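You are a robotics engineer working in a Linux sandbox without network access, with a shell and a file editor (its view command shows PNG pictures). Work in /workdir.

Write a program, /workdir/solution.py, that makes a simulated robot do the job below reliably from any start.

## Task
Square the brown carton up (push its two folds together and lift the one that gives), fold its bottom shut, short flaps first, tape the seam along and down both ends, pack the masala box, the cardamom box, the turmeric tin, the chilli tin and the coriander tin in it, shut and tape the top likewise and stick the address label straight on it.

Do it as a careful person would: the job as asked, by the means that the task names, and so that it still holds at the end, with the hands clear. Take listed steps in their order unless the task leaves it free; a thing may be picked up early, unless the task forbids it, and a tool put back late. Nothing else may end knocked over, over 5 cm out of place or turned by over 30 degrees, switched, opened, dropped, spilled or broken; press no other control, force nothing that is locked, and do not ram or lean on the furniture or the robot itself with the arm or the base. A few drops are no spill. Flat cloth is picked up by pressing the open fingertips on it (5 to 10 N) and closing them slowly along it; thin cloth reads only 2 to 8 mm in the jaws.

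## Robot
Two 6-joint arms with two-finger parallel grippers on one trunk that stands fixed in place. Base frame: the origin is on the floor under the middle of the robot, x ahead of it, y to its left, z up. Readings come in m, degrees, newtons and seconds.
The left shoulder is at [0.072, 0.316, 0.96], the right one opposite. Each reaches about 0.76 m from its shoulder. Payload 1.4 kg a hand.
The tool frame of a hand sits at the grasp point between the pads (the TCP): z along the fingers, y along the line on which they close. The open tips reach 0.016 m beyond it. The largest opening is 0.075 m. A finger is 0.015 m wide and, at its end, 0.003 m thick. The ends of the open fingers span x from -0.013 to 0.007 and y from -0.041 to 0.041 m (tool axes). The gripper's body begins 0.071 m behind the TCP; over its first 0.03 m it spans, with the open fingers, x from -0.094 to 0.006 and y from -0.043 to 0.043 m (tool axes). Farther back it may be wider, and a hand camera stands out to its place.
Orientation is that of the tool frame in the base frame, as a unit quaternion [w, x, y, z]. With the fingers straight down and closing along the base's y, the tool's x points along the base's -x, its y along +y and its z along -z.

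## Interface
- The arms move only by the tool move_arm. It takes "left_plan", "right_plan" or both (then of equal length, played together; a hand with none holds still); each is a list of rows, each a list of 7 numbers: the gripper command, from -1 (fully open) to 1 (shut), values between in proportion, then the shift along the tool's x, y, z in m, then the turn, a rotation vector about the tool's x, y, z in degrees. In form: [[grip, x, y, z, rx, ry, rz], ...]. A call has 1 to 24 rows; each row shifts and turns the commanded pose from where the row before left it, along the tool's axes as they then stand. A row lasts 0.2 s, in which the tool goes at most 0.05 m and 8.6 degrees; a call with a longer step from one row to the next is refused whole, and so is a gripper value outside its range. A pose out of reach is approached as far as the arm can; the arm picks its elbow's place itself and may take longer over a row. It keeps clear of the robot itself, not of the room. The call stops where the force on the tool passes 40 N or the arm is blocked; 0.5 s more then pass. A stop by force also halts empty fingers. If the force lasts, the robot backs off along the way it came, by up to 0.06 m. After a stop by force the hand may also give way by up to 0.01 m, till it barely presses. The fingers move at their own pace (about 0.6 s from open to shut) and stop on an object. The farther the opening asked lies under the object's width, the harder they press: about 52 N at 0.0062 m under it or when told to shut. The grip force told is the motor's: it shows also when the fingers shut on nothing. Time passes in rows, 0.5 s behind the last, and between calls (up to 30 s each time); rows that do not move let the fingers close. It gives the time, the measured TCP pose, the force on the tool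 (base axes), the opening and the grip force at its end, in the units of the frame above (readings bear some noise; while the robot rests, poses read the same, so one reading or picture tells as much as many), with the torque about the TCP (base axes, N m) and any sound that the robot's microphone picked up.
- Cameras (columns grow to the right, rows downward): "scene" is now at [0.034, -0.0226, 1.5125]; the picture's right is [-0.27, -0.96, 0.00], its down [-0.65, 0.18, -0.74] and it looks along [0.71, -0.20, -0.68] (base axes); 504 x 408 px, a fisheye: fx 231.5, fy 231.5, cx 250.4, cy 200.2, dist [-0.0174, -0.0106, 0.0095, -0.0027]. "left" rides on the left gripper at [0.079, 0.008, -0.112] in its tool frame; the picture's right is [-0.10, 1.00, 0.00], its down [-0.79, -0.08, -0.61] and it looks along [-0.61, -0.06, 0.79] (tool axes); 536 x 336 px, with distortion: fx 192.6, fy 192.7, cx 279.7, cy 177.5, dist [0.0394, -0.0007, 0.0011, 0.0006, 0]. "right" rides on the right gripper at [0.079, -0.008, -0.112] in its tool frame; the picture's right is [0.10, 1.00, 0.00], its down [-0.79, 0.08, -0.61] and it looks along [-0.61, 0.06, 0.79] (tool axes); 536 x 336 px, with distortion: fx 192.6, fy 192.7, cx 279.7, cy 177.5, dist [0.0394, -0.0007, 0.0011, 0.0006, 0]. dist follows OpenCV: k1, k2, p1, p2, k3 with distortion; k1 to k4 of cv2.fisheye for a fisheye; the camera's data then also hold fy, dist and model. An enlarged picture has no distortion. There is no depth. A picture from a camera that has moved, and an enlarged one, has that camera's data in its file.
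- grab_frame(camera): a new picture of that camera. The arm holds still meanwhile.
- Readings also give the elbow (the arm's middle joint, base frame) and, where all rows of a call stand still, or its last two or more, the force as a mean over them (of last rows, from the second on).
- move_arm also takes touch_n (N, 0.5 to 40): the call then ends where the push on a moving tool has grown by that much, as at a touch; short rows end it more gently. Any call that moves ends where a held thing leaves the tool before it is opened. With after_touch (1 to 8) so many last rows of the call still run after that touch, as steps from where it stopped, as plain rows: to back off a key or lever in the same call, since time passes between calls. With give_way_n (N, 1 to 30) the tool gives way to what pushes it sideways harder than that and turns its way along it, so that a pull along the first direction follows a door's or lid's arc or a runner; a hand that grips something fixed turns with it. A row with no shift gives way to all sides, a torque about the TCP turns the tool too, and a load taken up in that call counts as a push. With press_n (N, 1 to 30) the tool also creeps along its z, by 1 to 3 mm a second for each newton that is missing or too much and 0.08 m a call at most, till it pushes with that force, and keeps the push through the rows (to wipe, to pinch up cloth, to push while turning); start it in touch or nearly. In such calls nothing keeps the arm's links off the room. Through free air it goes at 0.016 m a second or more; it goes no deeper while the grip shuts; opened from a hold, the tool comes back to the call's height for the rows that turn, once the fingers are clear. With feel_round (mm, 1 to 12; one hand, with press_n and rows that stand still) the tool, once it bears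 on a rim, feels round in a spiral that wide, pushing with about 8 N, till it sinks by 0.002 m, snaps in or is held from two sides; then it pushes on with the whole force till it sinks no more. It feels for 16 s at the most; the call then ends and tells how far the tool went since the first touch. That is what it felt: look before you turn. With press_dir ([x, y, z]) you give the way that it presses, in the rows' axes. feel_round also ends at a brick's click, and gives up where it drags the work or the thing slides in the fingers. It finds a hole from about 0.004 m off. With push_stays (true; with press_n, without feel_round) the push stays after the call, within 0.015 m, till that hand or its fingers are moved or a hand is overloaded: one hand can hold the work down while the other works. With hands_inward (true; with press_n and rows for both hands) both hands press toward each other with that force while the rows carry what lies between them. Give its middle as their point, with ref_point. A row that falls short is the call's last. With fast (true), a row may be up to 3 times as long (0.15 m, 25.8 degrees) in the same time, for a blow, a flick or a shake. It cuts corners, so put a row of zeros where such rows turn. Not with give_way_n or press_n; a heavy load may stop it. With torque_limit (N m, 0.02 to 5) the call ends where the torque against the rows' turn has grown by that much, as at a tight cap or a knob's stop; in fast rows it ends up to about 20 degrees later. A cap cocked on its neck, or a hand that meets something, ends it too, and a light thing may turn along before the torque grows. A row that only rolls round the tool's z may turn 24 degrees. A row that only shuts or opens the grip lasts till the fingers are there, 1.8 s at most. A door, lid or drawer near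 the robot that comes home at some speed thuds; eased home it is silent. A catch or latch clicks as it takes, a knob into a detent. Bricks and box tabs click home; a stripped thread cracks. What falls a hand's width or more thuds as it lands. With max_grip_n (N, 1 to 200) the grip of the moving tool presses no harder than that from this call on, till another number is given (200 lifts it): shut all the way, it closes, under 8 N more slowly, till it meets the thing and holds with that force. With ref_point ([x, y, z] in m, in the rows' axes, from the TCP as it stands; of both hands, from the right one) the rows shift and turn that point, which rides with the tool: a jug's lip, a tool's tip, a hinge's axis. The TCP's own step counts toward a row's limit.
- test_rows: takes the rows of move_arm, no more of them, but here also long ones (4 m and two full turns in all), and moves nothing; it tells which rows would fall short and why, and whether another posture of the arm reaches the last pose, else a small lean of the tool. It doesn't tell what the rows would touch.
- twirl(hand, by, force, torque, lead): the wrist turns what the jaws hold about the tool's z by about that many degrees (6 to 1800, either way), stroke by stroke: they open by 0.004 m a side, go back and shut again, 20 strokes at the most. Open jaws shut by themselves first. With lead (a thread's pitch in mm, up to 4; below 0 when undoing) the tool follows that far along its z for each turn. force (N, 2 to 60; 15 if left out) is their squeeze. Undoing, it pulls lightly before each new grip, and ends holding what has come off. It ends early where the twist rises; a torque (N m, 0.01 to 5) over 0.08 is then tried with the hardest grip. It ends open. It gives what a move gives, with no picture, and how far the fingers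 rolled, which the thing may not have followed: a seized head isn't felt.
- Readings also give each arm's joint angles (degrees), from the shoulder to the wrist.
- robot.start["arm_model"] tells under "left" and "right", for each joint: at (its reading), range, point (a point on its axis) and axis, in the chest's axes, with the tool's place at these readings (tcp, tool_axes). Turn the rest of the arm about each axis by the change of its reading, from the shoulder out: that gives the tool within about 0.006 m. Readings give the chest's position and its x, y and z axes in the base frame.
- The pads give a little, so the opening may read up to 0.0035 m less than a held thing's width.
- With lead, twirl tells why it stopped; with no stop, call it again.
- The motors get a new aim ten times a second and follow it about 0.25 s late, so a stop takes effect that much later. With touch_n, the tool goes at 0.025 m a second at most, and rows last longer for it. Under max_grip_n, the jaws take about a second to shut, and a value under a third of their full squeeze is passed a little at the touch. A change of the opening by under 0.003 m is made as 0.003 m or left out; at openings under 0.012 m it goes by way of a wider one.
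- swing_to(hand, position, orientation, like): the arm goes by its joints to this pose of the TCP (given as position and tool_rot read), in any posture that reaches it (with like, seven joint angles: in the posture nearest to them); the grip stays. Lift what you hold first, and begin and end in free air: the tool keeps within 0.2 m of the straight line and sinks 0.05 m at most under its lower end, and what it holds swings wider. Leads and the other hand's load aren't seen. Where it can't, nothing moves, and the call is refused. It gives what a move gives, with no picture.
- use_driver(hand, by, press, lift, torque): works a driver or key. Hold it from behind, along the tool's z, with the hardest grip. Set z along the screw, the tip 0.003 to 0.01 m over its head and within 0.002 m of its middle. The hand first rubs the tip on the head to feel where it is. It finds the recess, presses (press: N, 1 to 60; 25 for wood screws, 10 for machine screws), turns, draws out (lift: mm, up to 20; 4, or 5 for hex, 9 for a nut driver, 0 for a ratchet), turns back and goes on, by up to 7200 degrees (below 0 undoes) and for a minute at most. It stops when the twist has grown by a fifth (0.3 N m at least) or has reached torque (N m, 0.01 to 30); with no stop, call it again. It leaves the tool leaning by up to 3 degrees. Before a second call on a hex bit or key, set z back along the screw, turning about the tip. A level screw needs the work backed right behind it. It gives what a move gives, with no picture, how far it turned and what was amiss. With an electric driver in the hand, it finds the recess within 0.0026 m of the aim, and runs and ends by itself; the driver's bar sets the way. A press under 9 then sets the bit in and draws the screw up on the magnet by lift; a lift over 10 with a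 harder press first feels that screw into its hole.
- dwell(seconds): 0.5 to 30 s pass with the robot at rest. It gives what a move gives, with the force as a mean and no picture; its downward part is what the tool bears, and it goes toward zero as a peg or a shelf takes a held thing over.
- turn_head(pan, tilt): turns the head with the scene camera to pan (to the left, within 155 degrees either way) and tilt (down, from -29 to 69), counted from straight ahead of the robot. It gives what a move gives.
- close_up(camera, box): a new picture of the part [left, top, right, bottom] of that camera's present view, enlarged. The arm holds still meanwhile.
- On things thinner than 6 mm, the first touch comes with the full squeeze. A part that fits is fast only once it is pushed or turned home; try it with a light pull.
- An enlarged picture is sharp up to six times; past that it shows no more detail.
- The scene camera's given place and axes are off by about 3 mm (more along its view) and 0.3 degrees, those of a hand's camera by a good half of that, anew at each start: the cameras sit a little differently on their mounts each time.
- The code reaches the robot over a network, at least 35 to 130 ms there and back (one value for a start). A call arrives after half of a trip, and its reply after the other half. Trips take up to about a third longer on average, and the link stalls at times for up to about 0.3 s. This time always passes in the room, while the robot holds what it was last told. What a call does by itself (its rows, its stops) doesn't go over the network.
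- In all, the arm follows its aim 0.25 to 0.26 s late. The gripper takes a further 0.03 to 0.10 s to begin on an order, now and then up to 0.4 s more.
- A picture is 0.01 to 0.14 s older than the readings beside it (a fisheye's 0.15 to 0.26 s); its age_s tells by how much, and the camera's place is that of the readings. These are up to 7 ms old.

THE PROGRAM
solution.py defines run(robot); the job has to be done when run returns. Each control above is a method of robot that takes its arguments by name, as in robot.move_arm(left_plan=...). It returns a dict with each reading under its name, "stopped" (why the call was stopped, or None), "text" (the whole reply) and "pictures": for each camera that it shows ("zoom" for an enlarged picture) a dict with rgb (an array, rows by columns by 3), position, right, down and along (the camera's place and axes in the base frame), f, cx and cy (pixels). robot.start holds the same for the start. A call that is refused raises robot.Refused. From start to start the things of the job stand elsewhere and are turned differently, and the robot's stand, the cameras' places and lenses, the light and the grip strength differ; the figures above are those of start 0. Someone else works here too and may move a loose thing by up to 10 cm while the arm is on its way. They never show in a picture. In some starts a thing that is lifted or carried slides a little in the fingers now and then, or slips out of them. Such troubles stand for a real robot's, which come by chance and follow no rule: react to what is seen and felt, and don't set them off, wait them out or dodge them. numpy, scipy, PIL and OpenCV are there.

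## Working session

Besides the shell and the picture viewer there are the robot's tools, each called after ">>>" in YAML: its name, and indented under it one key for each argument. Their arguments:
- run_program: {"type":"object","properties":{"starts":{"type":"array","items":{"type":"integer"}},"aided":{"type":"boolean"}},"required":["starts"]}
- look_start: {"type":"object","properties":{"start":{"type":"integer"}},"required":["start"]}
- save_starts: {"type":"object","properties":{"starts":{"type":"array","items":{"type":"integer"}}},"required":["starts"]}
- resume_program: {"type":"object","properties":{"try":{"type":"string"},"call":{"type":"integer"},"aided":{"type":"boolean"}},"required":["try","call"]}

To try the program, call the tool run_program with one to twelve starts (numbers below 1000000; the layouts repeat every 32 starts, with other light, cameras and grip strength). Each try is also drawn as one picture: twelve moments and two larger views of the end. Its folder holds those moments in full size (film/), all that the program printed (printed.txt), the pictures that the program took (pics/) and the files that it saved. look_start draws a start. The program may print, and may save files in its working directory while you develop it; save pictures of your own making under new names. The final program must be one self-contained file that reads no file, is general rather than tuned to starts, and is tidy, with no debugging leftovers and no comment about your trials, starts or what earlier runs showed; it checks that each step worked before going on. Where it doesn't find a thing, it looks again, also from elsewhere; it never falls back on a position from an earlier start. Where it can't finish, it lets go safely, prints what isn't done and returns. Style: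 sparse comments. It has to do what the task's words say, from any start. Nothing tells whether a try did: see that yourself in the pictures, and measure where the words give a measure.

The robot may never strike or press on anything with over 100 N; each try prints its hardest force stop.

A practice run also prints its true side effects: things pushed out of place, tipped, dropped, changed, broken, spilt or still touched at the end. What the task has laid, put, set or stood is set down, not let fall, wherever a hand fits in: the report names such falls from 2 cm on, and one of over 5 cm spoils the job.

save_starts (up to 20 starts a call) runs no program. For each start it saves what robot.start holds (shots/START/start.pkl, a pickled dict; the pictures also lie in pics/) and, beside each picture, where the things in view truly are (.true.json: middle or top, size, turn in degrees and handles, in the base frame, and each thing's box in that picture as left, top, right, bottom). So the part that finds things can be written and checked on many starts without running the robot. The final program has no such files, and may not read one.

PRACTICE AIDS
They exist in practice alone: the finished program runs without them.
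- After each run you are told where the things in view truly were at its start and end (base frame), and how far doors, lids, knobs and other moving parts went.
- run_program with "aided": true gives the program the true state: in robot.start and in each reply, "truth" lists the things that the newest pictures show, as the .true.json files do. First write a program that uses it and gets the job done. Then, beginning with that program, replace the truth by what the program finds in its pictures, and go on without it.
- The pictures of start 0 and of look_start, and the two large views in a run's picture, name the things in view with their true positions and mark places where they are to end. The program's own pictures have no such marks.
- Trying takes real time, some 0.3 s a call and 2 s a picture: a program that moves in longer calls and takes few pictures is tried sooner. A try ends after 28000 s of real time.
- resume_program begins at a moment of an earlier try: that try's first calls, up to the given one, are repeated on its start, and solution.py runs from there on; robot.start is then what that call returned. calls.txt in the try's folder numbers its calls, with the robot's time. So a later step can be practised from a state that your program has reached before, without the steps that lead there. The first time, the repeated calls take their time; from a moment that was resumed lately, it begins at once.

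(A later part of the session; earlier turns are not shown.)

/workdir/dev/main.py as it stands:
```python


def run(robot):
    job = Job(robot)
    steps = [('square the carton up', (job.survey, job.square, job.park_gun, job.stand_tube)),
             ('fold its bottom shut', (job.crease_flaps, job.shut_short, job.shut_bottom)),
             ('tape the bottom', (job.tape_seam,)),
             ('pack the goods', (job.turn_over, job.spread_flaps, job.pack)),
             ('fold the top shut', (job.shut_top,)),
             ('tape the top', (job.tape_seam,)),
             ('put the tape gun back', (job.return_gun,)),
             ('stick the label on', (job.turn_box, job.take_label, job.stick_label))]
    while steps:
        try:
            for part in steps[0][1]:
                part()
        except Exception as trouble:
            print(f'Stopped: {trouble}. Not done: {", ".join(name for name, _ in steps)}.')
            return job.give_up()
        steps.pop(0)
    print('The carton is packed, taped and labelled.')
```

```bash
cd /workdir/dev; wc -l base.py see.py job.py main.py; sed -n 1480,1770p job.py
```

```text
   437 base.py
   523 see.py
  1762 job.py
    21 main.py
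  2743 total
            self.roll((-WALL, 0.024, 12))
        raise Upset('the roller does not find the top')

    def press_on(self, s, lean):
        at = self.roll((s, OVER, lean, 1, 7))
        if at[0] < s - 0.04 or abs(at[1]) > 0.025:
            raise Upset('the roller has left the seam')
        return at

    def end_tape(self):
        """Rolls on till the roller drops over the near edge, then down that end, and tips the gun back till its blade cuts."""
        self.shift[2] += self.press_on(0.065, 54)[2] - OVER
        top = self.press_on(0.08, 54)[2]
        for s in np.arange(0.089, 0.16, 0.009):
            if (at := self.press_on(s, 54))[2] < top - 0.0045:
                break
        self.shift[0] += 0.7 * (at[0] - WALL)
        h = -0.016
        at = self.roll((WALL, h, 54, -7, 1))
        whole = 'snap' not in self.heard
        for _ in range(4):
            if at[2] > TAIL + 0.007:
                h += max(TAIL + 0.003 - at[2], -0.016)
                at = self.roll((WALL, h, 54, -7, 1))
        self.heard = []
        for lean in range(54, 13, -5):
            self.roll((WALL, h, lean, -1.5))
            if 'snap' in self.heard:
                break
        self.tape_ran = whole and 'snap' in self.heard
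        self.roll((0.145, TAIL, lean), (0.145, 0.05, 10), step=0.015)

    def card_room(self, box):
        return outside(box.at(-0.209, 0, 0.065), *self.blocks['card'][0]) - 0.06

    def has_room_to_tape(self):
        """The gun's roll starts close to the card, and its handle ends close to the left shoulder."""
        return self.card_room(self.box) > -0.015 and np.linalg.norm((self.box.at(0.36) - self.L.chain.base)[:2]) > 0.11

    def place_to_tape(self):
        goal = next((k for k in TAPING if self.card_room(Box(*k, self.box.c[2])) > 0.015), TAPING[-1])
        self.place_box(goal, 0.03, 6, self.has_room_to_tape)

    def lay_tape(self):
        self.tape_ran = False
        if self.gun_room([self.park])[0] < 0.2:
            self.place_to_tape()
        self.bring_gun(self.park)
        self.place_to_tape()
        self.take_gun(TAPE_GRIP)
        self.sight_roller()
        self.hold_shut()
        box = self.box
        self.start_tape()
        self.press_on(-0.05, 15)
        self.unpin(0.02 * box.t)
        self.pin(box.at(0, 0.06, 0.004), tool(-Z - 1.4 * box.n - 0.55 * box.t, -Z), 0.04, 20, 0.03)
        self.press_on(0.02, 34)
        self.end_tape()
        self.unpin(0.03 * box.n)
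        self.rest(self.L)
        self.lay_gun(self.park)

    def taped(self):
        shut = self.is_shut()
        box, pic = self.box, self.picture
        richer = tape_along(pic, (*box.c[:2], box.yaw), box.c[2])
        tail, *sides = [pic.share(pic.sat - pic.hue / 60, [box.at(LENGTH / 2, w, -0.034) + CORNERS * (0, 0.016, 0.012) @ yawed(-box.yaw)]) for w in (0, -0.052, 0.052)]
        print('taped', np.round(richer, 2), round(tail - np.mean(sides), 2))  #D
        return shut and self.tape_ran and min(richer) > max(0.08, 0.45 * np.median(richer)) and tail - np.mean(sides) > 0.06

    def tape_seam(self):
        self.until(self.taped, 'the seam is not taped', self.lay_tape, tries=6)


PACKET_SLOTS = ((-0.057, -0.033, 22), (-0.057, 0.033, 22))
TIN_SLOTS = ((0.074, -0.033, 3), (0.074, 0.033, 3), (0.019, 0, 15))


class Packer(Taper):
    def free_slot(self, name):
        """Place along and across the carton, and pitch of the hand, with room for the thing and the fingers."""
        size = GOODS[name][0]
        slots = np.array([(s + a, w + b, pitch, 0.01 * k + np.hypot(a, b)) for k, (s, w, pitch) in enumerate(TIN_SLOTS if size is TIN else PACKET_SLOTS)
                          for a in np.arange(-0.006, 0.031, 0.003) * -np.sign(s - 0.03) for b in np.arange(-0.036, 0.037, 0.003)])
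        slots = slots[(np.abs(slots[:, 0]) < 0.105 - size[0] / 2) & (np.abs(slots[:, 1]) < 0.0365)]
        outline = np.vstack([(RING if size is TIN else CORNERS) * size, [(-0.008, k * (size[1] / 2 + 0.004), 0) for k in (-1, 0, 1)]])
        points = self.box.c + (slots[:, None, :2] + outline[:, :2]) @ np.array([self.box.t, self.box.n])
        points[..., 2] = TABLE + 0.018
        room = np.min([np.ones(len(slots))] + [outside(points, *k).min(1) for blocks in self.inside.values() for k in blocks], axis=0)
        k = np.argmin(slots[:, 3] + 12 * np.maximum(0.004 - room, 0))
        print('slot', name, mm(slots[k, :2]), mm([room[k]]))  #D
        return (*slots[k, :2], int(slots[k, 2]))

    def sight_held(self, name, hang):
        L = self.L
        ahead = find_held(self.look(L.p, 50), name, vec(*L.p[:2], self.box.yaw), L.p[2] - hang)
        if ahead is None:
            raise Upset(f'the {name} is not to be seen in the hand')
        print('held', mm((ahead, 0)), thing(self, name) and mm(self.box.local(np.array(thing(self, name)['centre'])) - self.box.local(L.p)))  #D
        return np.clip(ahead, -0.015, 0.022)

    def pack_one(self, name):
        L, box = self.L, self.box
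        s, w, pitch = self.free_slot(name)
        self.see_goods(name)
        pitches = sorted(range(0, pitch + 11, 4), key=lambda a: abs(a - pitch))
        if (way := self.grasp(name, pitches)) is None:
            self.set_aside(name, BENCH_ZONES)
            self.rest()
            self.see_goods(name)
            if (way := self.grasp(name, pitches)) is None:
                raise Failed(f'the {name} cannot be taken upright')
        self.pick(name, way)
        R = rot(box.t, -250 * w) @ yawed(box.yaw + 180) @ rot(Y, -pitch) @ down()
        hang = GRASP_Z - TABLE + 0.00025 * pitch
        spot = lifted(box.at(s, w), TABLE + 0.011 + hang)
        inward = lifted(box.c - spot, 0) * 0.25
        over = spot + inward + 0.165 * Z
        self.travel({L: (over, L.leant(over, R, 8))})
        self.go(L, spot + inward + 0.11 * Z, R, step=0.02)
        self.settle(L)
        spot = spot - self.sight_held(name, hang) * box.t
        self.move({L: [(spot + inward + 0.055 * Z, R), (spot + 0.045 * Z,)]}, step=0.015)
        self.put(spot, L.gap + 0.012)
        intrue(self, name, s, w)  #D
        self.move({L: [(spot + 0.045 * Z,), (spot + inward + 0.11 * Z,), (over, L.leant(over, R, 8))]}, step=0.025)

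    def packed(self, name):
        self.see_open(np.maximum(self.flaps, -38))
        for other in {name, *self.inside}:
            overturned = other == name and self.goods[name][3] == OVERTURNED
            if (pose := find_packed(self.picture, other, (*self.box.c[:2], self.box.yaw), RIM, overturned)) is not None:
                self.inside[other] = goods_blocks(other, pose)
        return name in self.inside

    def pack(self):
        self.inside = {}
        for name in GOODS:
            self.until(partial(self.packed, name), f'the {name} is not in the carton', self.pack_one, name)
            del self.goods[name]
            self.blocks.pop(name, None)


ASIDE = -0.022
PINCHES = [(pitch, skew, side) for pitch in (45, 40, 35, 30) for skew in (0, 15, -15, 30, 38) for side in (1, -1)]
PEEL = vec(-0.04, 0, 0.09)


def pinch_pose(tip, yaw, pitch, skew=0, side=1):
    """Jaws that close on a level sheet, with their ends at tip. Skew and the camera's side leave the plane of the pads as it is."""
    R = yawed(yaw) @ rot(Y, 90 - pitch) @ yawed(skew * side) @ tool(X, side * Y)
    return tip - 0.016 * R[:, 2], R


class Job(Packer):
    def return_gun(self):
        self.bring_gun(self.gun_home, 2)

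    def turn_box(self):
        self.place_box((*BENCH[:2], 208), 0.03, 7)

    def label_end(self, depth, pinch):
        return pinch_pose(lifted(self.label, LABEL_Z) - (LABEL[0] / 2 - depth) * yawed(self.label[2]) @ X, self.label[2], *pinch)

    def pinch_worth(self, pinch):
        pitch, skew, side = pinch
        p, Q = self.label_end(0.013, pinch)
        poses = [(p + d, Q) for d in (0, -0.04 * Q[:, 2], yawed(self.label[2]) @ PEEL)] + [pinch_pose(self.box.at(0.04, ASIDE, 0.03), self.box.yaw - 180, 58, skew, side)]
        q, margin = self.R.chain.ik(*map(np.array, zip(*poses)))
        ease = min(margin.min() / 7, self.room(self.R, q, 0.045, ignore=('feeder', 'carton')).min() / 0.012, 1)
        return ease - (45 - pitch) / 40 - abs(skew) / 200 + side / 20

    def pinch_label(self, middle, depth):
        """Closes the right fingers on the end that juts from the feeder; that bends it upward."""
        R = self.R
        aim, Q = self.label_end(depth, self.pinch)
        self.travel({R: (aim - 0.04 * Q[:, 2], Q, opening(0.045))})
        self.settle(R)
        seen = find_label_near(self.without_arms(self.glance(R), 0.001), self.label)
        print('label hover', seen is not None and mm((seen - middle) @ yawed(self.label[2])))  #D
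        if seen is None or np.linalg.norm(seen - middle) > 0.028:
            raise Upset('the label has been moved')
        self.move({R: [(aim + seen - middle - back * Q[:, 2],) for back in (0.02, 0)]}, step=0.01)
        self.settle(R)
        self.go(R, grip=opening(0.014), max_grip_n=200, strict=False)
        self.go(R, R.cp + 0.01 * Z, grip=1, rest=3, strict=False)
        st(self, 'label', R)  #D
        return R.gap < 0.008

    def peel_label(self):
        """The label is too thin to show in the opening, so only a look tells whether it has come along."""
        R = self.R
        self.see_feeder()
        middle, self.pinch = lifted(self.label, LABEL_Z), max(PINCHES, key=self.pinch_worth)
        print('pinch', self.pinch, round(self.pinch_worth(self.pinch), 2))  #D
        if not (self.pinch_label(middle, 0.013) or self.pinch_label(middle, 0.007)):
            raise Upset('the fingers close on the feeder')
        clear = R.p + yawed(self.label[2]) @ PEEL
        if self.go(R, clear, step=0.012, strict=False):
            self.go(R, clear, step=0.012)
        st(self, 'peeled', R)  #D
        R.load = np.array([[x, 0, z, 0.015] for x in (-0.025, 0.025) for z in (0.03, 0.06, 0.1)])
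        self.travel({R: self.label_hold(-0.02, 0.11)})
        st(self, 'carried', R)  #D
        if find_label(self.look(middle), lambda p: np.linalg.norm(p - middle) < 0.05) is not None:
            R.let_go()
            raise Upset('the label has stayed on its feeder')

    def take_label(self):
        self.persist(self.peel_label, review=lambda: len(self.R.load))

    def label_hold(self, ahead, h):
        return pinch_pose(self.box.at(-ahead, ASIDE, h), self.box.yaw - 180, 58, *self.pinch[1:])

    def aim_label(self):
        """Steers the hanging label over its place, by sight."""
        R, box = self.R, self.box
        p, Q = self.label_hold(-0.02, 0.11)
        self.travel({R: (p, Q)})
        self.settle(R)
        edge = box.at(0.0293, ASIDE, 0.116)
        for _ in range(4):
            pic = self.look(box.at(0, ASIDE, 0.05), 45)
            pic.free[:] = 1 - (self.card_in(pic) > pic.mask(box_shape((*box.c[:2], box.yaw, 0, 90, 90, 90, 90), RIM)))
            seen = find_held_label(pic, edge, box.yaw - 180)
            tr(self, 'address label')  #D
            if seen is None:
                raise Upset('the label is not in the hand')
            off, turned = lifted(seen - edge, 0), seen[2] - box.yaw + 180
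            if np.linalg.norm(off) < 0.007 and abs(turned) < 2:
                return
            R.trim, R.twist = R.trim - off, yawed(-turned) @ R.twist
            self.go(R, rest=1)

    def dab(self, at, force, gap=0.0):
        """The left fingertips press on the top."""
        Q = tool(-Z - 0.6 * self.box.n, self.box.n)
        return (*fingertip(self.L, at, Q, -force * Z)[:2], opening(gap))

    def press_label(self, s, w):
        over = self.dab(self.box.at(s, w, 0.045), 0, 0.03)
        self.travel({self.L: over})
        self.settle(self.L)
        self.move({self.L: [self.dab(self.box.at(s, w, 0.002), 8, 0.03)]}, step=0.008, rest=1)
        st(self, 'dab', self.L)  #D
        return over

    def lay_label(self):
        """The free end lands first and the left hand presses it on; then the right hand lets go."""
        L, R, box = self.L, self.R, self.box
        self.aim_label()
        for way in ((-0.02, 0.075), (-0.021, 0.062), (-0.03, 0.048), (-0.039, 0.035), (-0.044, 0.024)):
            self.move({R: [self.label_hold(*way)]}, step=0.008, rest=1)
        over = self.press_label(-0.028, ASIDE)
        R.let_go()
        self.go(R, R.cp + 0.006 * Z, grip=opening(0.015))
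        self.go(R, R.cp + 0.04 * box.t, step=0.006)
        self.go(R, R.cp + 0.03 * box.t + 0.05 * Z)
        self.rest(R)
        self.move({L: [over]}, step=0.015)

    def see_label(self):
        self.persist(self.rest)
        self.see_box(RIM, (90, 90, 90, 90))
        pose, fits = find_stuck_label(self.picture, vec(*self.box.at(0, ASIDE)[:2], self.box.yaw), RIM + 0.003)
        s, w, _ = self.box.local(pose)
        print('label', mm((s, w)), round(wrap(pose[2] - self.box.yaw, 180), 1), round(fits, 2)), tr(self, 'address label', 'brown carton')  #D
        if fits < 0.6:
            raise Failed('the label is not on the carton')
        return s, w, wrap(pose[2] - self.box.yaw, 180)

    def stick_label(self):
        self.persist(self.lay_label, review=lambda: not len(self.R.load))
        s, w, _ = self.see_label()
        self.persist(lambda: [self.move({self.L: [self.press_label(s + d, w)]}, step=0.015) for d in (0.038, 0, -0.038)])
        if abs(self.see_label()[2]) > 8:
            raise Failed('the label is askew')

    def give_up(self):
        for last in (self.back_off, *(partial(self.set_down_here, a) for a in (self.L, self.R) if len(a.load)), self.rest):
            with suppress(Failed, Upset, self.robot.Refused):
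                last()
```

```bash
cd /workdir/dev; cat base.py main.py
```

```text
from contextlib import suppress
from copy import copy
from functools import lru_cache, partial

import numpy as np
import cv2
from scipy.spatial.transform import Rotation as Rot
from scipy.optimize import least_squares

TABLE = 0.74
X, Y, Z = np.eye(3)
SWEEP = np.array([1.0, 1.0, 0.8, 0.5, 0.5, 0.3])
STIFFNESS = np.array([350.0, 350.0, 350.0, 10.0, 11.0, 10.0])
AXES = ('right', 'down', 'along')
SAG = np.array([-0.0014, 0.0, -0.0002])
FIXTURES = ('other arm', 'upper arm', 'trunk', 'table', 'wall', 'card', 'unseen')


def vec(*a):
    return np.array(a, float)


def unit(v):
    v = np.asarray(v, float)
    return v / np.linalg.norm(v)


def rot(axis, deg):
    return Rot.from_rotvec(unit(axis) * np.radians(deg)).as_matrix()


def turn_between(Ra, Rb):
    return Rot.from_matrix(Ra.T @ Rb).as_rotvec(degrees=True)


def tool(z, x):
    """Tool frame with the fingers along z and the camera on the side of x."""
    z = unit(z)
    x = unit(np.asarray(x, float) - z * np.dot(x, z))
    return np.column_stack([x, np.cross(z, x), z])


def down(yaw=0.0):
    return rot(Z, yaw) @ tool(-Z, -X)


def wrap(a, period=360.0):
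    return (a + period / 2) % period - period / 2


def heading(v):
    return np.degrees(np.arctan2(v[1], v[0]))


def sincos(deg):
    return np.sin(np.radians(deg)), np.cos(np.radians(deg))


def yawed(deg):
    s, c = sincos(deg)
    return np.array([[c, -s, 0], [s, c, 0], [0, 0, 1.0]])


def lifted(p, z):
    return vec(p[0], p[1], z)


class Chain:
    def __init__(self, model, chest, side, zeros):
        used = [0, 1, 3, 4, 5, 6]
        self.side = side
        self.at = np.radians(np.array(model['at'])[used])
        self.limits = np.radians(np.array(model['range'])[used]) + zeros[:, None]
        self.points = np.array(model['point'])[used] + chest
        self.axes = np.array([unit(a) for a in np.array(model['axis'])[used]])
        self.cross = [np.cross(np.eye(3), a) for a in self.axes]
        self.tcp = np.array(model['tcp']) + chest
        self.R = Rot.from_matrix(np.array(model['tool_axes']).T).as_matrix()
        self.level = [v[0] for v in self.fk(np.radians([[0, 0, 90, 0, 90, 0]]))]
        self.base = lifted(self.level[2][0], 0)

    def fk(self, Q):
        """Tool positions and orientations, and the joints' points and axes, for rows of joint angles."""
        R, t, P, A = np.tile(np.eye(3), (len(Q), 1, 1)), np.zeros((len(Q), 3)), [], []
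        for i in range(6):
            P.append(R @ self.points[i] + t)
            A.append(R @ self.axes[i])
            a, K = (Q[:, i] - self.at[i])[:, None, None], self.cross[i]
            R = R @ (np.eye(3) + np.sin(a) * K + (1 - np.cos(a)) * (K @ K))
            t = P[-1] - R @ self.points[i]
        return R @ self.tcp + t, R @ self.R, np.stack(P, 1), np.stack(A, 1)

    def ik(self, p, R):
        """Joint angles for one or many poses, and their margin in degrees to the limits (below 0: out of reach)."""
        tcp, flat, (_, shoulder, elbow, knuckle, wrist, _), _ = self.level
        wrist, fore, upper = lifted(wrist, knuckle[2]), knuckle - elbow, elbow[2] - shoulder[2]
        M = R @ flat.T
        w = p + M @ (wrist - tcp) - self.base
        swing = np.arctan2(w[..., 1], w[..., 0])
        c, s = np.cos(swing), np.sin(swing)
        aside = M[..., 1, :] * c[..., None] - M[..., 0, :] * s[..., None]
        pitch = np.arctan2(-M[..., 2, 0], M[..., 0, 0] * c + M[..., 1, 0] * s)
        link, long = wrist[0] - knuckle[0], np.hypot(fore[0], fore[2])
        out = np.hypot(w[..., 0], w[..., 1]) - link * np.cos(pitch) - shoulder[0] + self.base[0]
        up = w[..., 2] + link * np.sin(pitch) - shoulder[2]
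        bend = np.arccos(np.clip((out ** 2 + up ** 2 - upper ** 2 - long ** 2) / (2 * upper * long), -1, 1))
        q2 = np.arctan2(out, up) - np.arctan2(long * np.sin(bend), upper + long * np.cos(bend))
        q3 = bend + np.arctan2(fore[2], fore[0])
        q = np.stack([-self.side * swing, q2, q3, pitch - q2 - q3 + np.pi / 2, np.pi / 2 + self.side * np.arcsin(np.clip(aside[..., 0], -1, 1)),
                      self.side * np.arctan2(aside[..., 2], aside[..., 1])], -1)
        margin = np.minimum(q - self.limits[:, 0], self.limits[:, 1] - q).min(-1)
        return q, np.degrees(np.minimum(margin, 0.5 * bend - 0.12))


class Arm:
    """Holds true poses. They differ from those read and ordered, as the zero of each joint is off."""

    def __init__(self, name, start):
        self.name, self.side = name, 1 if name == 'left' else -1
        self.model, self.chest = start['arm_model'][name], np.array(start['chest position'])
        self.zeros = np.zeros(6)
        self.chain = self.nominal = Chain(self.model, self.chest, self.side, self.zeros)
        self.let_go()
        self.read(start)
        self.resync()
        self.grip = 1.0 if self.squeeze > 5 else opening(self.gap)

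    def rezero(self, zeros):
        """With the fingers down in front of the shoulder, the place that is read is right."""
        q = self.nominal.ik(self.nominal.base + (0.31, 0, 0.82), down())[0]
        before, after = self.nominal.fk(np.array([q, q + zeros]))[0]
        self.zeros, self.chain = zeros, Chain(self.model, self.chest + before - after + SAG, self.side, zeros)

    def converted(self, Q, p, R, way):
        """Poses that ride with the hand at these joint angles, from read to true (way 1) or back (way -1)."""
        source, target = (self.nominal, self.chain)[::way]
        (p0, R0, _, _), (p1, R1, _, _) = source.fk(Q), target.fk(Q + way * self.zeros)
        turn = R1 @ R0.transpose(0, 2, 1)
        return p1 + np.einsum('nij,nj->ni', turn, p - p0), turn @ R

    def truly(self, p, R):
        return [v[0] for v in self.converted(self.q[None] - self.zeros, p, R, 1)]

    def ordered(self, way):
        p, R, grips = (np.array(v) for v in zip(*way))
        return list(zip(*self.converted(self.chain.ik(p, R)[0], p, R, -1), grips))

    def read(self, r):
        n = self.name
        w, x, y, z = r[n + '_tool_rot']
        self.q = np.radians(np.array(r[n + '_joint angles'])[[0, 1, 3, 4, 5, 6]]) + self.zeros
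        self.p, self.R = self.truly(r[n + '_position'], Rot.from_quat([x, y, z, w]).as_matrix())
        self.force = np.array(r.get(n + '_mean force', r[n + '_contact_force']))
        self.torque = np.array(r[n + '_wrist_torque'])
        self.gap = r[n + '_finger_gap']
        self.squeeze = r[n + '_gripper_force']

    @property
    def tip(self):
        return self.p + 0.016 * self.R[:, 2]

    def let_go(self):
        self.load, self.put_back = np.zeros((0, 4)), None

    def resync(self):
        self.cp, self.cR = self.sent = self.p, self.R
        self.untrim()

    def untrim(self):
        self.trim, self.twist = np.zeros(3), np.eye(3)

    def balls(self, Q, gap, loaded=True):
        """Centres and radii of balls that cover arm, hand and load, for rows of joint angles."""
        p, R, P, A = self.chain.fk(np.atleast_2d(Q))
        hand = np.vstack([hand_spheres(gap), self.load[:None if loaded else 0]])
        joints = (p + R @ vec(-0.044, 0, -0.185), P[:, 3], P[:, 2], P[:, 1])
        links = [np.linspace(a, b, n, axis=1) for a, b, n in zip(joints, joints[1:], (3, 7, 7))]
        motor = joints[0] + 0.062 * self.side * A[:, 4]
        centres = np.concatenate([p[:, None] + hand[:, :3] @ R.transpose(0, 2, 1), motor[:, None], *links], axis=1)
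        return centres, np.r_[hand[:, 3], np.full(18, 0.038)]

    def loaded(self, p, R, *pushes):
        """The command under which the soft arm rests at p, R while it exerts each (force, at point)."""
        q = self.chain.ik(p, R)[0][None]
        p0, _, P, A = (v[0] for v in self.chain.fk(q))
        tau = sum(np.cross(A, at - P) @ force for force, at in pushes)
        p1, R1, _, _ = self.chain.fk(q + tau / STIFFNESS)
        return p + p1[0] - p0, R1[0]

    def margin(self, p, R):
        return self.chain.ik(p, R)[1]

    def leant(self, p, R, margin=5):
        """R with the fingers leant outward as far as the arm needs to reach p."""
        leans = Rot.from_rotvec(np.arange(0, 60, 1.5)[:, None] * unit(np.cross(p - self.chain.base, Z)), degrees=True).as_matrix() @ R
        return leans[np.argmax(self.margin(p, leans) > margin)]


def opening(gap):
    return float(np.clip(1 - 2 * gap / 0.075, -1, 1))


def subdivided(ways, step, turn):
    """Ways of equal length, filled in so that no row of any of them shifts or turns too far."""
    full = [[way[0]] for way in ways]
    for k in range(1, len(ways[0])):
        legs = [(way[k][0] - way[k - 1][0], turn_between(way[k - 1][1], way[k][1])) for way in ways]
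        n = max(1, *(int(np.ceil(max(np.linalg.norm(d) / step, np.linalg.norm(r) / turn) - 1e-6)) for d, r in legs))
        for rows, way, (d, r) in zip(full, ways, legs):
            (p, R, _), grip = way[k - 1], way[k][2]
            rows += [(p + d * s, R @ Rot.from_rotvec(r * s, degrees=True).as_matrix(), grip) for s in np.arange(1, n + 1) / n]
    return full


def filled(corners, step):
    return np.vstack([np.linspace(a, b, 2 + int(np.abs(b - a).max() / step)) for a, b in zip(corners, corners[1:])])


class Upset(Exception):
    """A step went wrong in a way that another try may mend."""


class Body:
    def __init__(self, robot):
        self.robot = robot
        self.L, self.R = Arm('left', robot.start), Arm('right', robot.start)
        self.last = robot.start
        self.heard = []
        self.blocks = {'table': [(vec(0.7, 0, TABLE - 0.1), np.eye(3), vec(1.0, 2.0, 0.2))],
                       'trunk': [(vec(-0.03, 0, 1.1), np.eye(3), vec(0.1, 0.12, 1.0)), (vec(0.04, 0, 0.875), np.eye(3), vec(0.244, 0.836, 0.04))]}
        self.dice = np.random.default_rng(0)

    def take(self, r):
        if 'left_position' in r:
            self.L.read(r)
            self.R.read(r)
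            self.last = r
            self.heard += str(r.get('heard', '')).split(', ')
        return r

    def move(self, paths, step=0.035, turn=7.5, rest=0, strict=True, **options):
        """Plays waypoints (position, orientation, grip) of one or both arms in step. Tells why it stopped, if it did."""
        wanted, ways = {}, []
        for a, way in paths.items():
            wanted[a] = (a.cp, a.cR, a.grip)
            ways.append([(*a.sent, a.grip)])
            for k in range(max(len(w) for w in paths.values())):
                p, R, g = (old if new is None else new for old, new in zip(wanted[a], (*way[min(k, len(way) - 1)], None, None)))
                wanted[a] = (p, a.leant(p, R, 0), g)
                ways[-1].append((p + a.trim, a.twist @ wanted[a][1], g))
        ways = {a: [way[0]] + [(p, a.leant(p, R, 0), g) for p, R, g in way[1:]] for a, way in zip(paths, subdivided(ways, step, turn))}
        rows = {a: [[float(v) for v in (g, *(R0.T @ (p - p0)), *turn_between(R0, R))] for (p0, R0, _), (p, R, g) in zip(way, way[1:])]
                + [[float(way[-1][2])] + [0.0] * 6] * rest for a, way in zip(paths, subdivided([a.ordered(ways[a]) for a in paths], 0.0495, 8.55))}
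        total = len(next(iter(rows.values())))
        size = int(np.ceil(total / np.ceil(total / 24)))
        for i in range(0, total, size):
            r = self.take(self.robot.move_arm(**{a.name + '_plan': rows[a][i:i + size] for a in paths}, **options))
            why = r['stopped'] or next((k for k in r if 'out of reach' in k), None)
            if why:
                for a in paths:
                    a.resync()
                    a.grip = rows[a][i][0]
                lost = [a for a in (self.L, self.R) if 'left the tool' in why and a.name + ' hand' in why and len(a.load)]
                for a in lost:
                    a.let_go()
                if strict or lost:
                    raise Upset(why)
                return why
        for a in paths:
            a.cp, a.cR, a.grip = np.array(wanted[a][0]), np.array(wanted[a][1]), wanted[a][2]
            a.sent = ways[a][-1][:2]
        return None

    def settle(self, *arms, pose=None, within=0.002):
        """Trims the commands till the soft arms read the wanted poses."""
        for _ in range(3):
            off = {a: pose or (a.cp, a.cR) for a in arms}
            off = {a: (p, R) for a, (p, R) in off.items()
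                   if np.linalg.norm(p - a.p) > within or np.linalg.norm(turn_between(a.R, R)) > 1.2}
            if not off:
                return
            for a, (p, R) in off.items():
                a.trim = a.trim + p - a.p
                a.twist = a.twist @ R @ a.R.T
            self.move({a: [(None,)] for a in off}, rest=1)

    def feel(self, poses, way, start=0.008, most=0.014):
        """Moves the hands in small steps along way till each bears on something. Tells how far beyond its pose that is."""
        self.move({a: [(p - start * way, *more)] for a, (p, *more) in poses.items()}, step=0.014)
        going = list(poses)
        for depth in np.arange(0.005 - start, most + 0.003, 0.005):
            before = {a: a.p for a in going}
            self.move({a: [(poses[a][0] + depth * way,)] for a in going}, rest=1)
            going = [a for a in going if (a.p - before[a]) @ way > 0.0022]
            if not going:
                break
        return {a: (a.p - poses[a][0]) @ way for a in poses}

    def other(self, arm):
        return self.R if arm is self.L else self.L

    def rooms(self, arm, Q, gap):
        """How far the arm stays from each thing and from the robot itself, for rows of joint angles."""
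        (c, r), other = arm.balls(Q, gap), self.other(arm)
        return {'other arm': apart(c, r, *other.balls(other.q, other.gap)), 'upper arm': apart(c[:, :-17], r[:-17], c[:, -5:], r[-5:]),
                **{name: np.min([(outside(c, *k) - r)[:, :-2].min(1) for k in blocks], axis=0) for name, blocks in self.blocks.items()}}

    def room(self, arm, Q, gap, ignore=()):
        return np.min([room for name, room in self.rooms(arm, Q, gap).items() if name not in ignore], axis=0)

    def route(self, arm, goal, gap):
        """Joint corners of a short way to the goal. It gives loose things a wide berth and comes at them head on."""
        ends = np.array([arm.q, goal])
        tight, (tips, hands, _, _) = self.rooms(arm, ends, gap), arm.chain.fk(ends)
        berths = [(name, *((0.026, 0.2) if name in FIXTURES else (0.042, 0.5))) for name in tight]

        def rated(way):
            Q = filled(way, 0.07)
            near, rooms = np.linalg.norm(arm.chain.fk(Q)[0][:, None] - tips, axis=2), self.rooms(arm, Q, gap)
            lack = sum(max((np.minimum(wide, (tight[name] - 0.004 + slope * near).min(1)) - rooms[name]).max(), 0) for name, wide, slope in berths)
            return 400 * lack + np.linalg.norm(np.diff(way, axis=0) * SWEEP, axis=1).sum(), lack, way

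        def best_of(vias, *others):
            return min((*others, *(rated(np.array([ends[0], *np.clip(v, low, high), ends[1]])) for v in vias)), key=lambda r: r[0])

        if not rated(ends)[1]:
            return ends
        low, high = (arm.chain.limits + vec(0.12, -0.12)).T
        best = best_of(ends - np.radians([0, a, e, 0, 0, 0]) for a in (0, 10, 25) for e in (0, 15, 30))
        for k in (1, 0):
            offs = tips[k] + np.array([d * unit(way) for d in (0.05, 0.1) for way in (Z, -hands[k][:, 2], 1.01 * Z - hands[k][:, 2])])
            q, margin = arm.chain.ik(offs, np.array([arm.leant(p, hands[k]) for p in offs]))
            best = best_of(((best[2][1], v) if k else (v, best[2][2]) for v in (ends[k], *q[margin > 0])), best)
        for k in range(260):
            if k >= 20 and best[1] < 0.00003 * k:
                break
            moved = self.dice.choice([[1, 0], [0, 1], [1, 1]])[:, None] * self.dice.normal(0, self.dice.choice([0.05, 0.15, 0.4]), 6)
            best = best_of([best[2][1:3] + moved], best)
        self.lack = best[1], k  #D
        return best[2]

    def paced(self, arm, way, gap, step):
        """Poses along the way, a row apart, and closer together where room is scarce."""
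        Q = filled(way, 0.025)
        p, R, _, _ = arm.chain.fk(Q)
        pace = np.clip(0.6 * self.room(arm, Q[1:], gap, ignore=('upper arm',)), min(step, 0.018), step)
        turns = Rot.from_matrix(R[:-1].transpose(0, 2, 1) @ R[1:]).magnitude()
        rows = np.r_[0, np.cumsum(np.maximum(np.linalg.norm(np.diff(p, axis=0), axis=1), 0.33 * turns) / pace)]
        picked = np.linspace(0, rows[-1], 2 + int(rows[-1]))[1:]
        return list(zip(*arm.chain.fk(np.array([np.interp(picked, rows, q) for q in Q.T]).T)[:2]))

    def travel(self, goals, step=0.045, **options):
        """Takes arms through free air to poses (position, orientation and grip, if that changes)."""
        for a, (p, R, *grip) in goals.items():
            R = a.leant(p, R, 0)
            gap = max(a.gap, 0.0375 * (1 - grip[0])) if grip else a.gap
            goal = a.chain.ik(p, R)[0]
            if self.rooms(a, goal, gap)['trunk'][0] < -0.008:
                raise Upset(f'the {a.name} hand has no room beside the robot')
            for last in (False, True):
                poses = self.paced(a, self.route(a, goal, gap), gap, min(step, 0.033) if len(a.load) else step)
                a.untrim()
                why = self.move({a: [(*w, *grip) for w in (*poses[:-1], (p, R))]}, 0.048, 8.45, strict=last, **options)
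                if not why:
                    break
                if 'out of reach' not in why:
                    raise Upset(why)

    def go(self, arm, p=None, R=None, grip=None, **options):
        return self.move({arm: [(p, R, grip)]}, **options)

    def play(self, *way, **options):
        return self.move({a: [poses[a] for poses in way] for a in way[0]}, **options)


class View:
    def __init__(self, pic):
        self.rgb = np.asarray(pic['rgb'])
        self.o = np.array(pic['position'], float)
        self.R = Rot.from_matrix(np.column_stack([pic[k] for k in AXES])).as_matrix()
        self.K = np.array([[pic['f'], 0, pic['cx']], [0, pic.get('fy', pic['f']), pic['cy']], [0, 0, 1.0]])
        self.fisheye = pic.get('model') == 'fisheye'
        self.dist = np.array(pic.get('dist', np.zeros(5)), float)

    def project(self, points):
        c = (np.asarray(points, float) - self.o) @ self.R
        flat = c.reshape(-1, 3)
        k = self.dist
        if self.fisheye:
            r = np.hypot(flat[:, 0], flat[:, 1]) + 1e-12
            t = np.arctan2(r, flat[:, 2])
            s = t * (1 + k[0] * t ** 2 + k[1] * t ** 4 + k[2] * t ** 6 + k[3] * t ** 8) / r
            u, v = flat[:, 0] * s, flat[:, 1] * s
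        else:
            x, y = (flat[:, :2] / np.maximum(flat[:, 2:], 1e-3)).T
            r2 = np.minimum(x * x + y * y, 9.0)
            s = 1 + k[0] * r2 + k[1] * r2 ** 2
            u = x * s + 2 * k[2] * x * y + k[3] * (r2 + 2 * x * x)
            v = y * s + k[2] * (r2 + 2 * y * y) + 2 * k[3] * x * y
        uv = np.stack([u * self.K[0, 0] + self.K[0, 2], v * self.K[1, 1] + self.K[1, 2]], -1)
        return uv.reshape(c.shape[:-1] + (2,))

    def rays(self, uv):
        uv = np.asarray(uv, float)
        undo = cv2.fisheye.undistortPoints if self.fisheye else cv2.undistortPoints
        n = undo(uv.reshape(-1, 1, 2), self.K, self.dist).reshape(-1, 2)
        return (np.c_[n, np.ones(len(n))] @ self.R.T).reshape(uv.shape[:-1] + (3,))

    def on_plane(self, uv, z):
        d = self.rays(uv)
        return self.o + d * (z - self.o[2]) / d[..., 2:]


@lru_cache(64)
def hand_spheres(gap):
    """Rows of x, y, z, radius in the tool frame."""
    s = []
    for z, thick in ((0.013, 0.003), (0.004, 0.006), (-0.008, 0.009), (-0.022, 0.013), (-0.038, 0.019), (-0.055, 0.026)):
        r, back = thick / 2, -0.005 - 1.26 * (0.015 - z)
        for x in np.linspace(0.006 - r, back + r, 2 + int(-back / 0.015)):
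            s += [(x, side * (gap / 2 + r), z, r) for side in (-1, 1)]
    s += [(x, y, -0.083, 0.012) for x in np.linspace(-0.085, -0.006, 6) for y in np.linspace(-0.035, 0.035, 5)]
    s += [(-0.044, 0, z, 0.032) for z in (-0.115, -0.14, -0.165)]
    s += [(0.08, 0, -0.125, 0.019), (0.055, 0, -0.13, 0.013), (0.03, 0, -0.13, 0.013), (0.005, 0, -0.13, 0.013)]
    return np.array(s)


def apart(centres, radii, others, sizes):
    """The least gap between two sets of balls, for each row."""
    d = (centres ** 2).sum(2)[:, :, None] + (others ** 2).sum(2)[:, None] - 2 * centres @ others.transpose(0, 2, 1)
    return (np.sqrt(np.maximum(d, 0)) - radii[:, None] - sizes).min((1, 2))


def outside(points, middle, axes, size):
    """Signed distance of points from a block."""
    d = np.abs((points - middle) @ axes) - np.asarray(size) / 2
    return np.linalg.norm(np.maximum(d, 0), axis=-1) + np.minimum(d.max(-1), 0)


def run(robot):
    job = Job(robot)
    steps = [('square the carton up', (job.survey, job.square, job.park_gun, job.stand_tube)),
             ('fold its bottom shut', (job.crease_flaps, job.shut_short, job.shut_bottom)),
             ('tape the bottom', (job.tape_seam,)),
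             ('pack the goods', (job.turn_over, job.spread_flaps, job.pack)),
             ('fold the top shut', (job.shut_top,)),
             ('tape the top', (job.tape_seam,)),
             ('put the tape gun back', (job.return_gun,)),
             ('stick the label on', (job.turn_box, job.take_label, job.stick_label))]
    while steps:
        try:
            for part in steps[0][1]:
                part()
        except Exception as trouble:
            print(f'Stopped: {trouble}. Not done: {", ".join(name for name, _ in steps)}.')
            return job.give_up()
        steps.pop(0)
    print('The carton is packed, taped and labelled.')
```

```bash
cd /workdir; ./lg2 151 167 'spread_flaps' 70 | cut -c1-220
```

```text
== spread_flaps @368 t=809 cpu=64
seen masala box 554,416 32,0 err 8,7 -2.5 
 [t=824.0] STOP stopped in row 7 (left hand): the held thing left the tool
UPSET pack_one stopped in row 7 (left hand): the held thing left the tool; the commanded pose is now the measured one
seen box 439,27 151,0,-42,-37,-44,-43 err 5,-2 0.4 90
AGAIN the masala box is not in the carton
seen masala box 645,413 40,0 err 9,6 -0.2 
 inside masala box -2,1,-1 -1 0
seen box 441,19 152,0,-42,-36,-44,-43 err 5,-2 0.2 90
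 inside cardamom box -7,1,-1 1 0
seen box 442,20 152,0,-40,-38,-43,-43 err 5,-2 0.9 90
 inside turmeric tin 4,0,2 -79 0
seen box 439,17 153,0,-40,-38,-44,-43 err 4,-3 0.8 90
 inside chilli tin 7,0,2 42 0
seen box 440,17 153,0,-39,-36,-46,-43 err 5,-4 0.8 90
seen coriander tin 358,442 0,0 err 4,7 60.0 
 [t=998.5] STOP stopped in row 2 (left hand): the held thing left the tool
UPSET pack_one stopped in row 2 (left hand): the held thing left the tool; the commanded pose is now the measured one
seen box 440,20 153,0,-38,-50,-38,-46 err 5,-1 0.8 90
== pack @474 t=1008 cpu=79
 T: bc 471,88/-28 btf=-42 ltf=114 rtf=116
short [([ 0.054, -0.013, -0.023]), ([-0.066, -0.009, -0.023])]
 T: bc 471,88/-28 btf=-42 ftf=-37 ltf=59 rtf=60
seen box 440,20 153,0,16,55,-38,-46 err 5,-1 0.6 90
 raised l t1060 480,97,902 e 11,10,-8 F 7,9,2 
 raised r t1060 402,-54,909 e -8,-12,-8 F -7,-10,2 
 T: bc 472,90/-28 ltf=59 rtf=60
 T: bc 472,90/-28 btf=-18 ftf=-14 ltf=98 rtf=95
 long l t1079 477,47,889 e -1,1,2 F -1,4,5 
 long r t1079 474,-34,853 e 1,-5,7 F -2,0,6 
 T: bc 472,89/-29 btf=-18 ftf=54 ltf=98 rtf=95
 shut l t1083 475,35,854 e 5,-17,19 F 0,1,12 
 shut r t1083 474,-33,976 e 1,-4,-2 F 0,0,-2 
 T: bc 475,83/-30 btf=-18 ftf=90 ltf=90 rtf=90
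 shut l t1098 475,35,854 e 5,-17,19 F -2,0,13 
 shut r t1098 421,-9,857 e 15,20,19 F 2,2,6 
 T: bc 475,83/-30 btf=90 ftf=90 ltf=90 rtf=90
seen box 441,15 150,0,90,90,54,40 err 4,-2 0.1 90
== shut_top @518 t=1112 cpu=82
gun move [ 0.386 -0.227 326. ] [ 0.375 -0.21 -35. ] 0
gun hover (([ 1., -1., 0.]), (-0.5))
 gun r t1127 302,-195,768 e -3,-1,2 F -2,-1,2 gap 21.8
 laid r t1132 296,-175,768 e 1,0,3 F -2,-1,7 gap 21.8
gun hover (([-2., -2., -1.]), (0.4))
 gun r t1157 326,-198,767 e -2,0,0 F 0,0,3 gap 21.8
same grip 0.96
roll -60,25 0 at -66,4,30 F -1,0,-2 err 5,-1,-3 true -61,-157,-64 
 [t=1170.9] STOP stopped in row 13 (right hand): the force on the tool changed by as much as was asked
touch -4 err 4,-1,-2 true -63,-148,-91
roll -60,40 0 at -65,5,43 F 0,1,-7 err 5,-4,-5 true -61,-160,-52 
sight 1,-3,-4 0.98 err 5,-4,-5 true -65,-159,-52
 pin l t1187 374,55,855 e 33,-24,18 F -1,0,21 gap 74.2
seen box 442,15 150,0,90,90,90,90 err 5,-2 0.1 90
raised [0. 0.]
same grip 0.98
roll -150,-28 0 at -158,2,-23 F 0,0,-2 err 9,-2,-5 true -155,5,-24 
roll -150,-40 0 at -158,1,-35 F 0,1,-2 err 6,-2,-5 true -158,4,-36 
roll -124,-40 0 9 -1 at -112,8,-41 F -14,3,-4 err -10,-5,-4 true -128,7,-42 rip
roll -124,-28 0 9 -1 at -113,6,-30 F -10,2,-7 err -8,-5,-5 true -127,6,-31 rip
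roll -124,-8 0 1 -1 at -124,-1,-5 F -3,3,-6 err 3,-4,-7 true -127,0,-8 rip
roll -124,22 5 0 -1 at -126,6,30 F -5,5,-4 err 4,-3,-6 true -128,8,27 
roll -114,24 12 at -109,-7,23 F -4,6,-3 err 5,-3,-8 true -110,-5,19 
roll -105,22 12 at -107,-3,24 F -2,2,-2 err 4,-3,-7 true -109,-1,21 
roll -105,12 12 1 7 at -98,-7,10 F -1,0,6 err 1,-3,-3 true -103,-5,11 rip
roll -50,12 15 1 7 at -51,2,13 F -3,2,4 err 1,-4,-3 true -56,3,11 rip
 pin l t1228 470,79,852 e 5,-34,35 F 1,0,20 gap 39.7
roll 20,12 34 1 7 at 24,4,13 F -1,1,2 err -2,-5,-5 true 16,4,10 rip, rip
roll 65,12 54 1 7 at 68,2,12 F -2,-2,7 err -3,-6,-1 true 59,1,13 rip, rip
roll 80,12 54 1 7 at 82,1,12 F -3,-3,3 err -3,-3,-2 true 73,2,12 
roll 89,12 54 1 7 at 91,0,12 F -3,-2,4 err -1,-4,-1 true 84,0,13 rip
```

```bash
cd /workdir; d=runs/151_start167; ls $d | head -100 | tr '\n' ' '; echo; sed -n '455,480p' $d/calls.txt | cut -c1-260; grep -n "coriander" $d/log.txt | tail -12 | cut -c1-220
```

```text
calls.txt film film.png log.txt mark_028_survey.pkl mark_093_square.pkl mark_108_park_gun.pkl mark_123_stand_tube.pkl mark_148_crease_flaps.pkl mark_190_shut_short.pkl mark_228_shut_bottom.pkl mark_302_tape_seam.pkl mark_336_turn_over.pkl mark_368_spread_flaps.pkl mark_474_pack.pkl mark_518_shut_top.pkl mark_609_tape_seam2.pkl mark_626_return_gun.pkl mark_640_turn_box.pkl mark_655_take_label.pkl mark_696_stick_label.pkl p001_stages.pkl p001_stages.png p002_see_goods.pkl p002_see_goods.png p003_see_gun.pkl p003_see_gun.png p004_see_feeder.pkl p004_see_feeder.png p005_see_flat.pkl p005_see_flat.png p006_calibrate.pkl p006_calibrate.png p007_calibrate.pkl p007_calibrate.png p008_calibrate.pkl p008_calibrate.png p009_see_flat.pkl p009_see_flat.png p010_calibrate.pkl p010_calibrate.png p011_calibrate.pkl p011_calibrate.png p012_calibrate.pkl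 p012_calibrate.png p013_see_flat.pkl p013_see_flat.png p014_see_flat.pkl p014_see_flat.png p015_pick.pkl p015_pick.png p016_pick.pkl p016_pick.png p017_see_flat.pkl p017_see_flat.png p018_see_tube.pkl p018_see_tube.png p019_see_tube.pkl p019_see_tube.png p020_see_gun.pkl p020_see_gun.png p021_take_gun.pkl p021_take_gun.png p022_see_gun.pkl p022_see_gun.png p023_see_tube.pkl p023_see_tube.png p024_stands.pkl p024_stands.png p025_see_box.pkl p025_see_box.png p026_see_box.pkl p026_see_box.png p027_see_box.pkl p027_see_box.png p028_see_box.pkl p028_see_box.png p029_see_box.pkl p029_see_box.png p030_see_box.pkl p030_see_box.png p031_see_box.pkl p031_see_box.png p032_see_box.pkl p032_see_box.png p033_see_gun.pkl p033_see_gun.png p034_take_gun.pkl p034_take_gun.png p035_in_hand.pkl p035_in_hand.png p036_in_hand.pkl p036_in_hand.png p037_sight_roller.pkl p037_sight_roller.png p038_see_box.pkl p038_see_box.png p039_in_hand.pkl p039_in_hand.png p040_in_hand.pkl 
455 967.1 s move_arm
456 969.4 s move_arm
457 971.8 s move_arm
458 977.3 s move_arm
459 977.4 s close_up
460 978.4 s close_up
461 982.3 s move_arm
462 983.3 s move_arm
463 983.4 s grab_frame
464 986.4 s move_arm
465 988.6 s move_arm
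466 990.1 s move_arm
467 995.5 s move_arm
468 996.7 s move_arm
469 998.5 s move_arm
470 999.5 s move_arm
471 1001.0 s move_arm
472 1006.3 s move_arm
473 1006.4 s close_up
474 1008.2 s move_arm
475 1013.1 s move_arm
476 1016.8 s move_arm
477 1020.4 s move_arm
478 1021.4 s move_arm
479 1023.3 s move_arm
480 1024.3 s move_arm
11:hover coriander tin 0 -6 7 0
237:slot coriander tin 19,0 7
238:seen coriander tin 358,442 0,0 err 4,7 60.0 
239:hover coriander tin 16 -5 9 0
```

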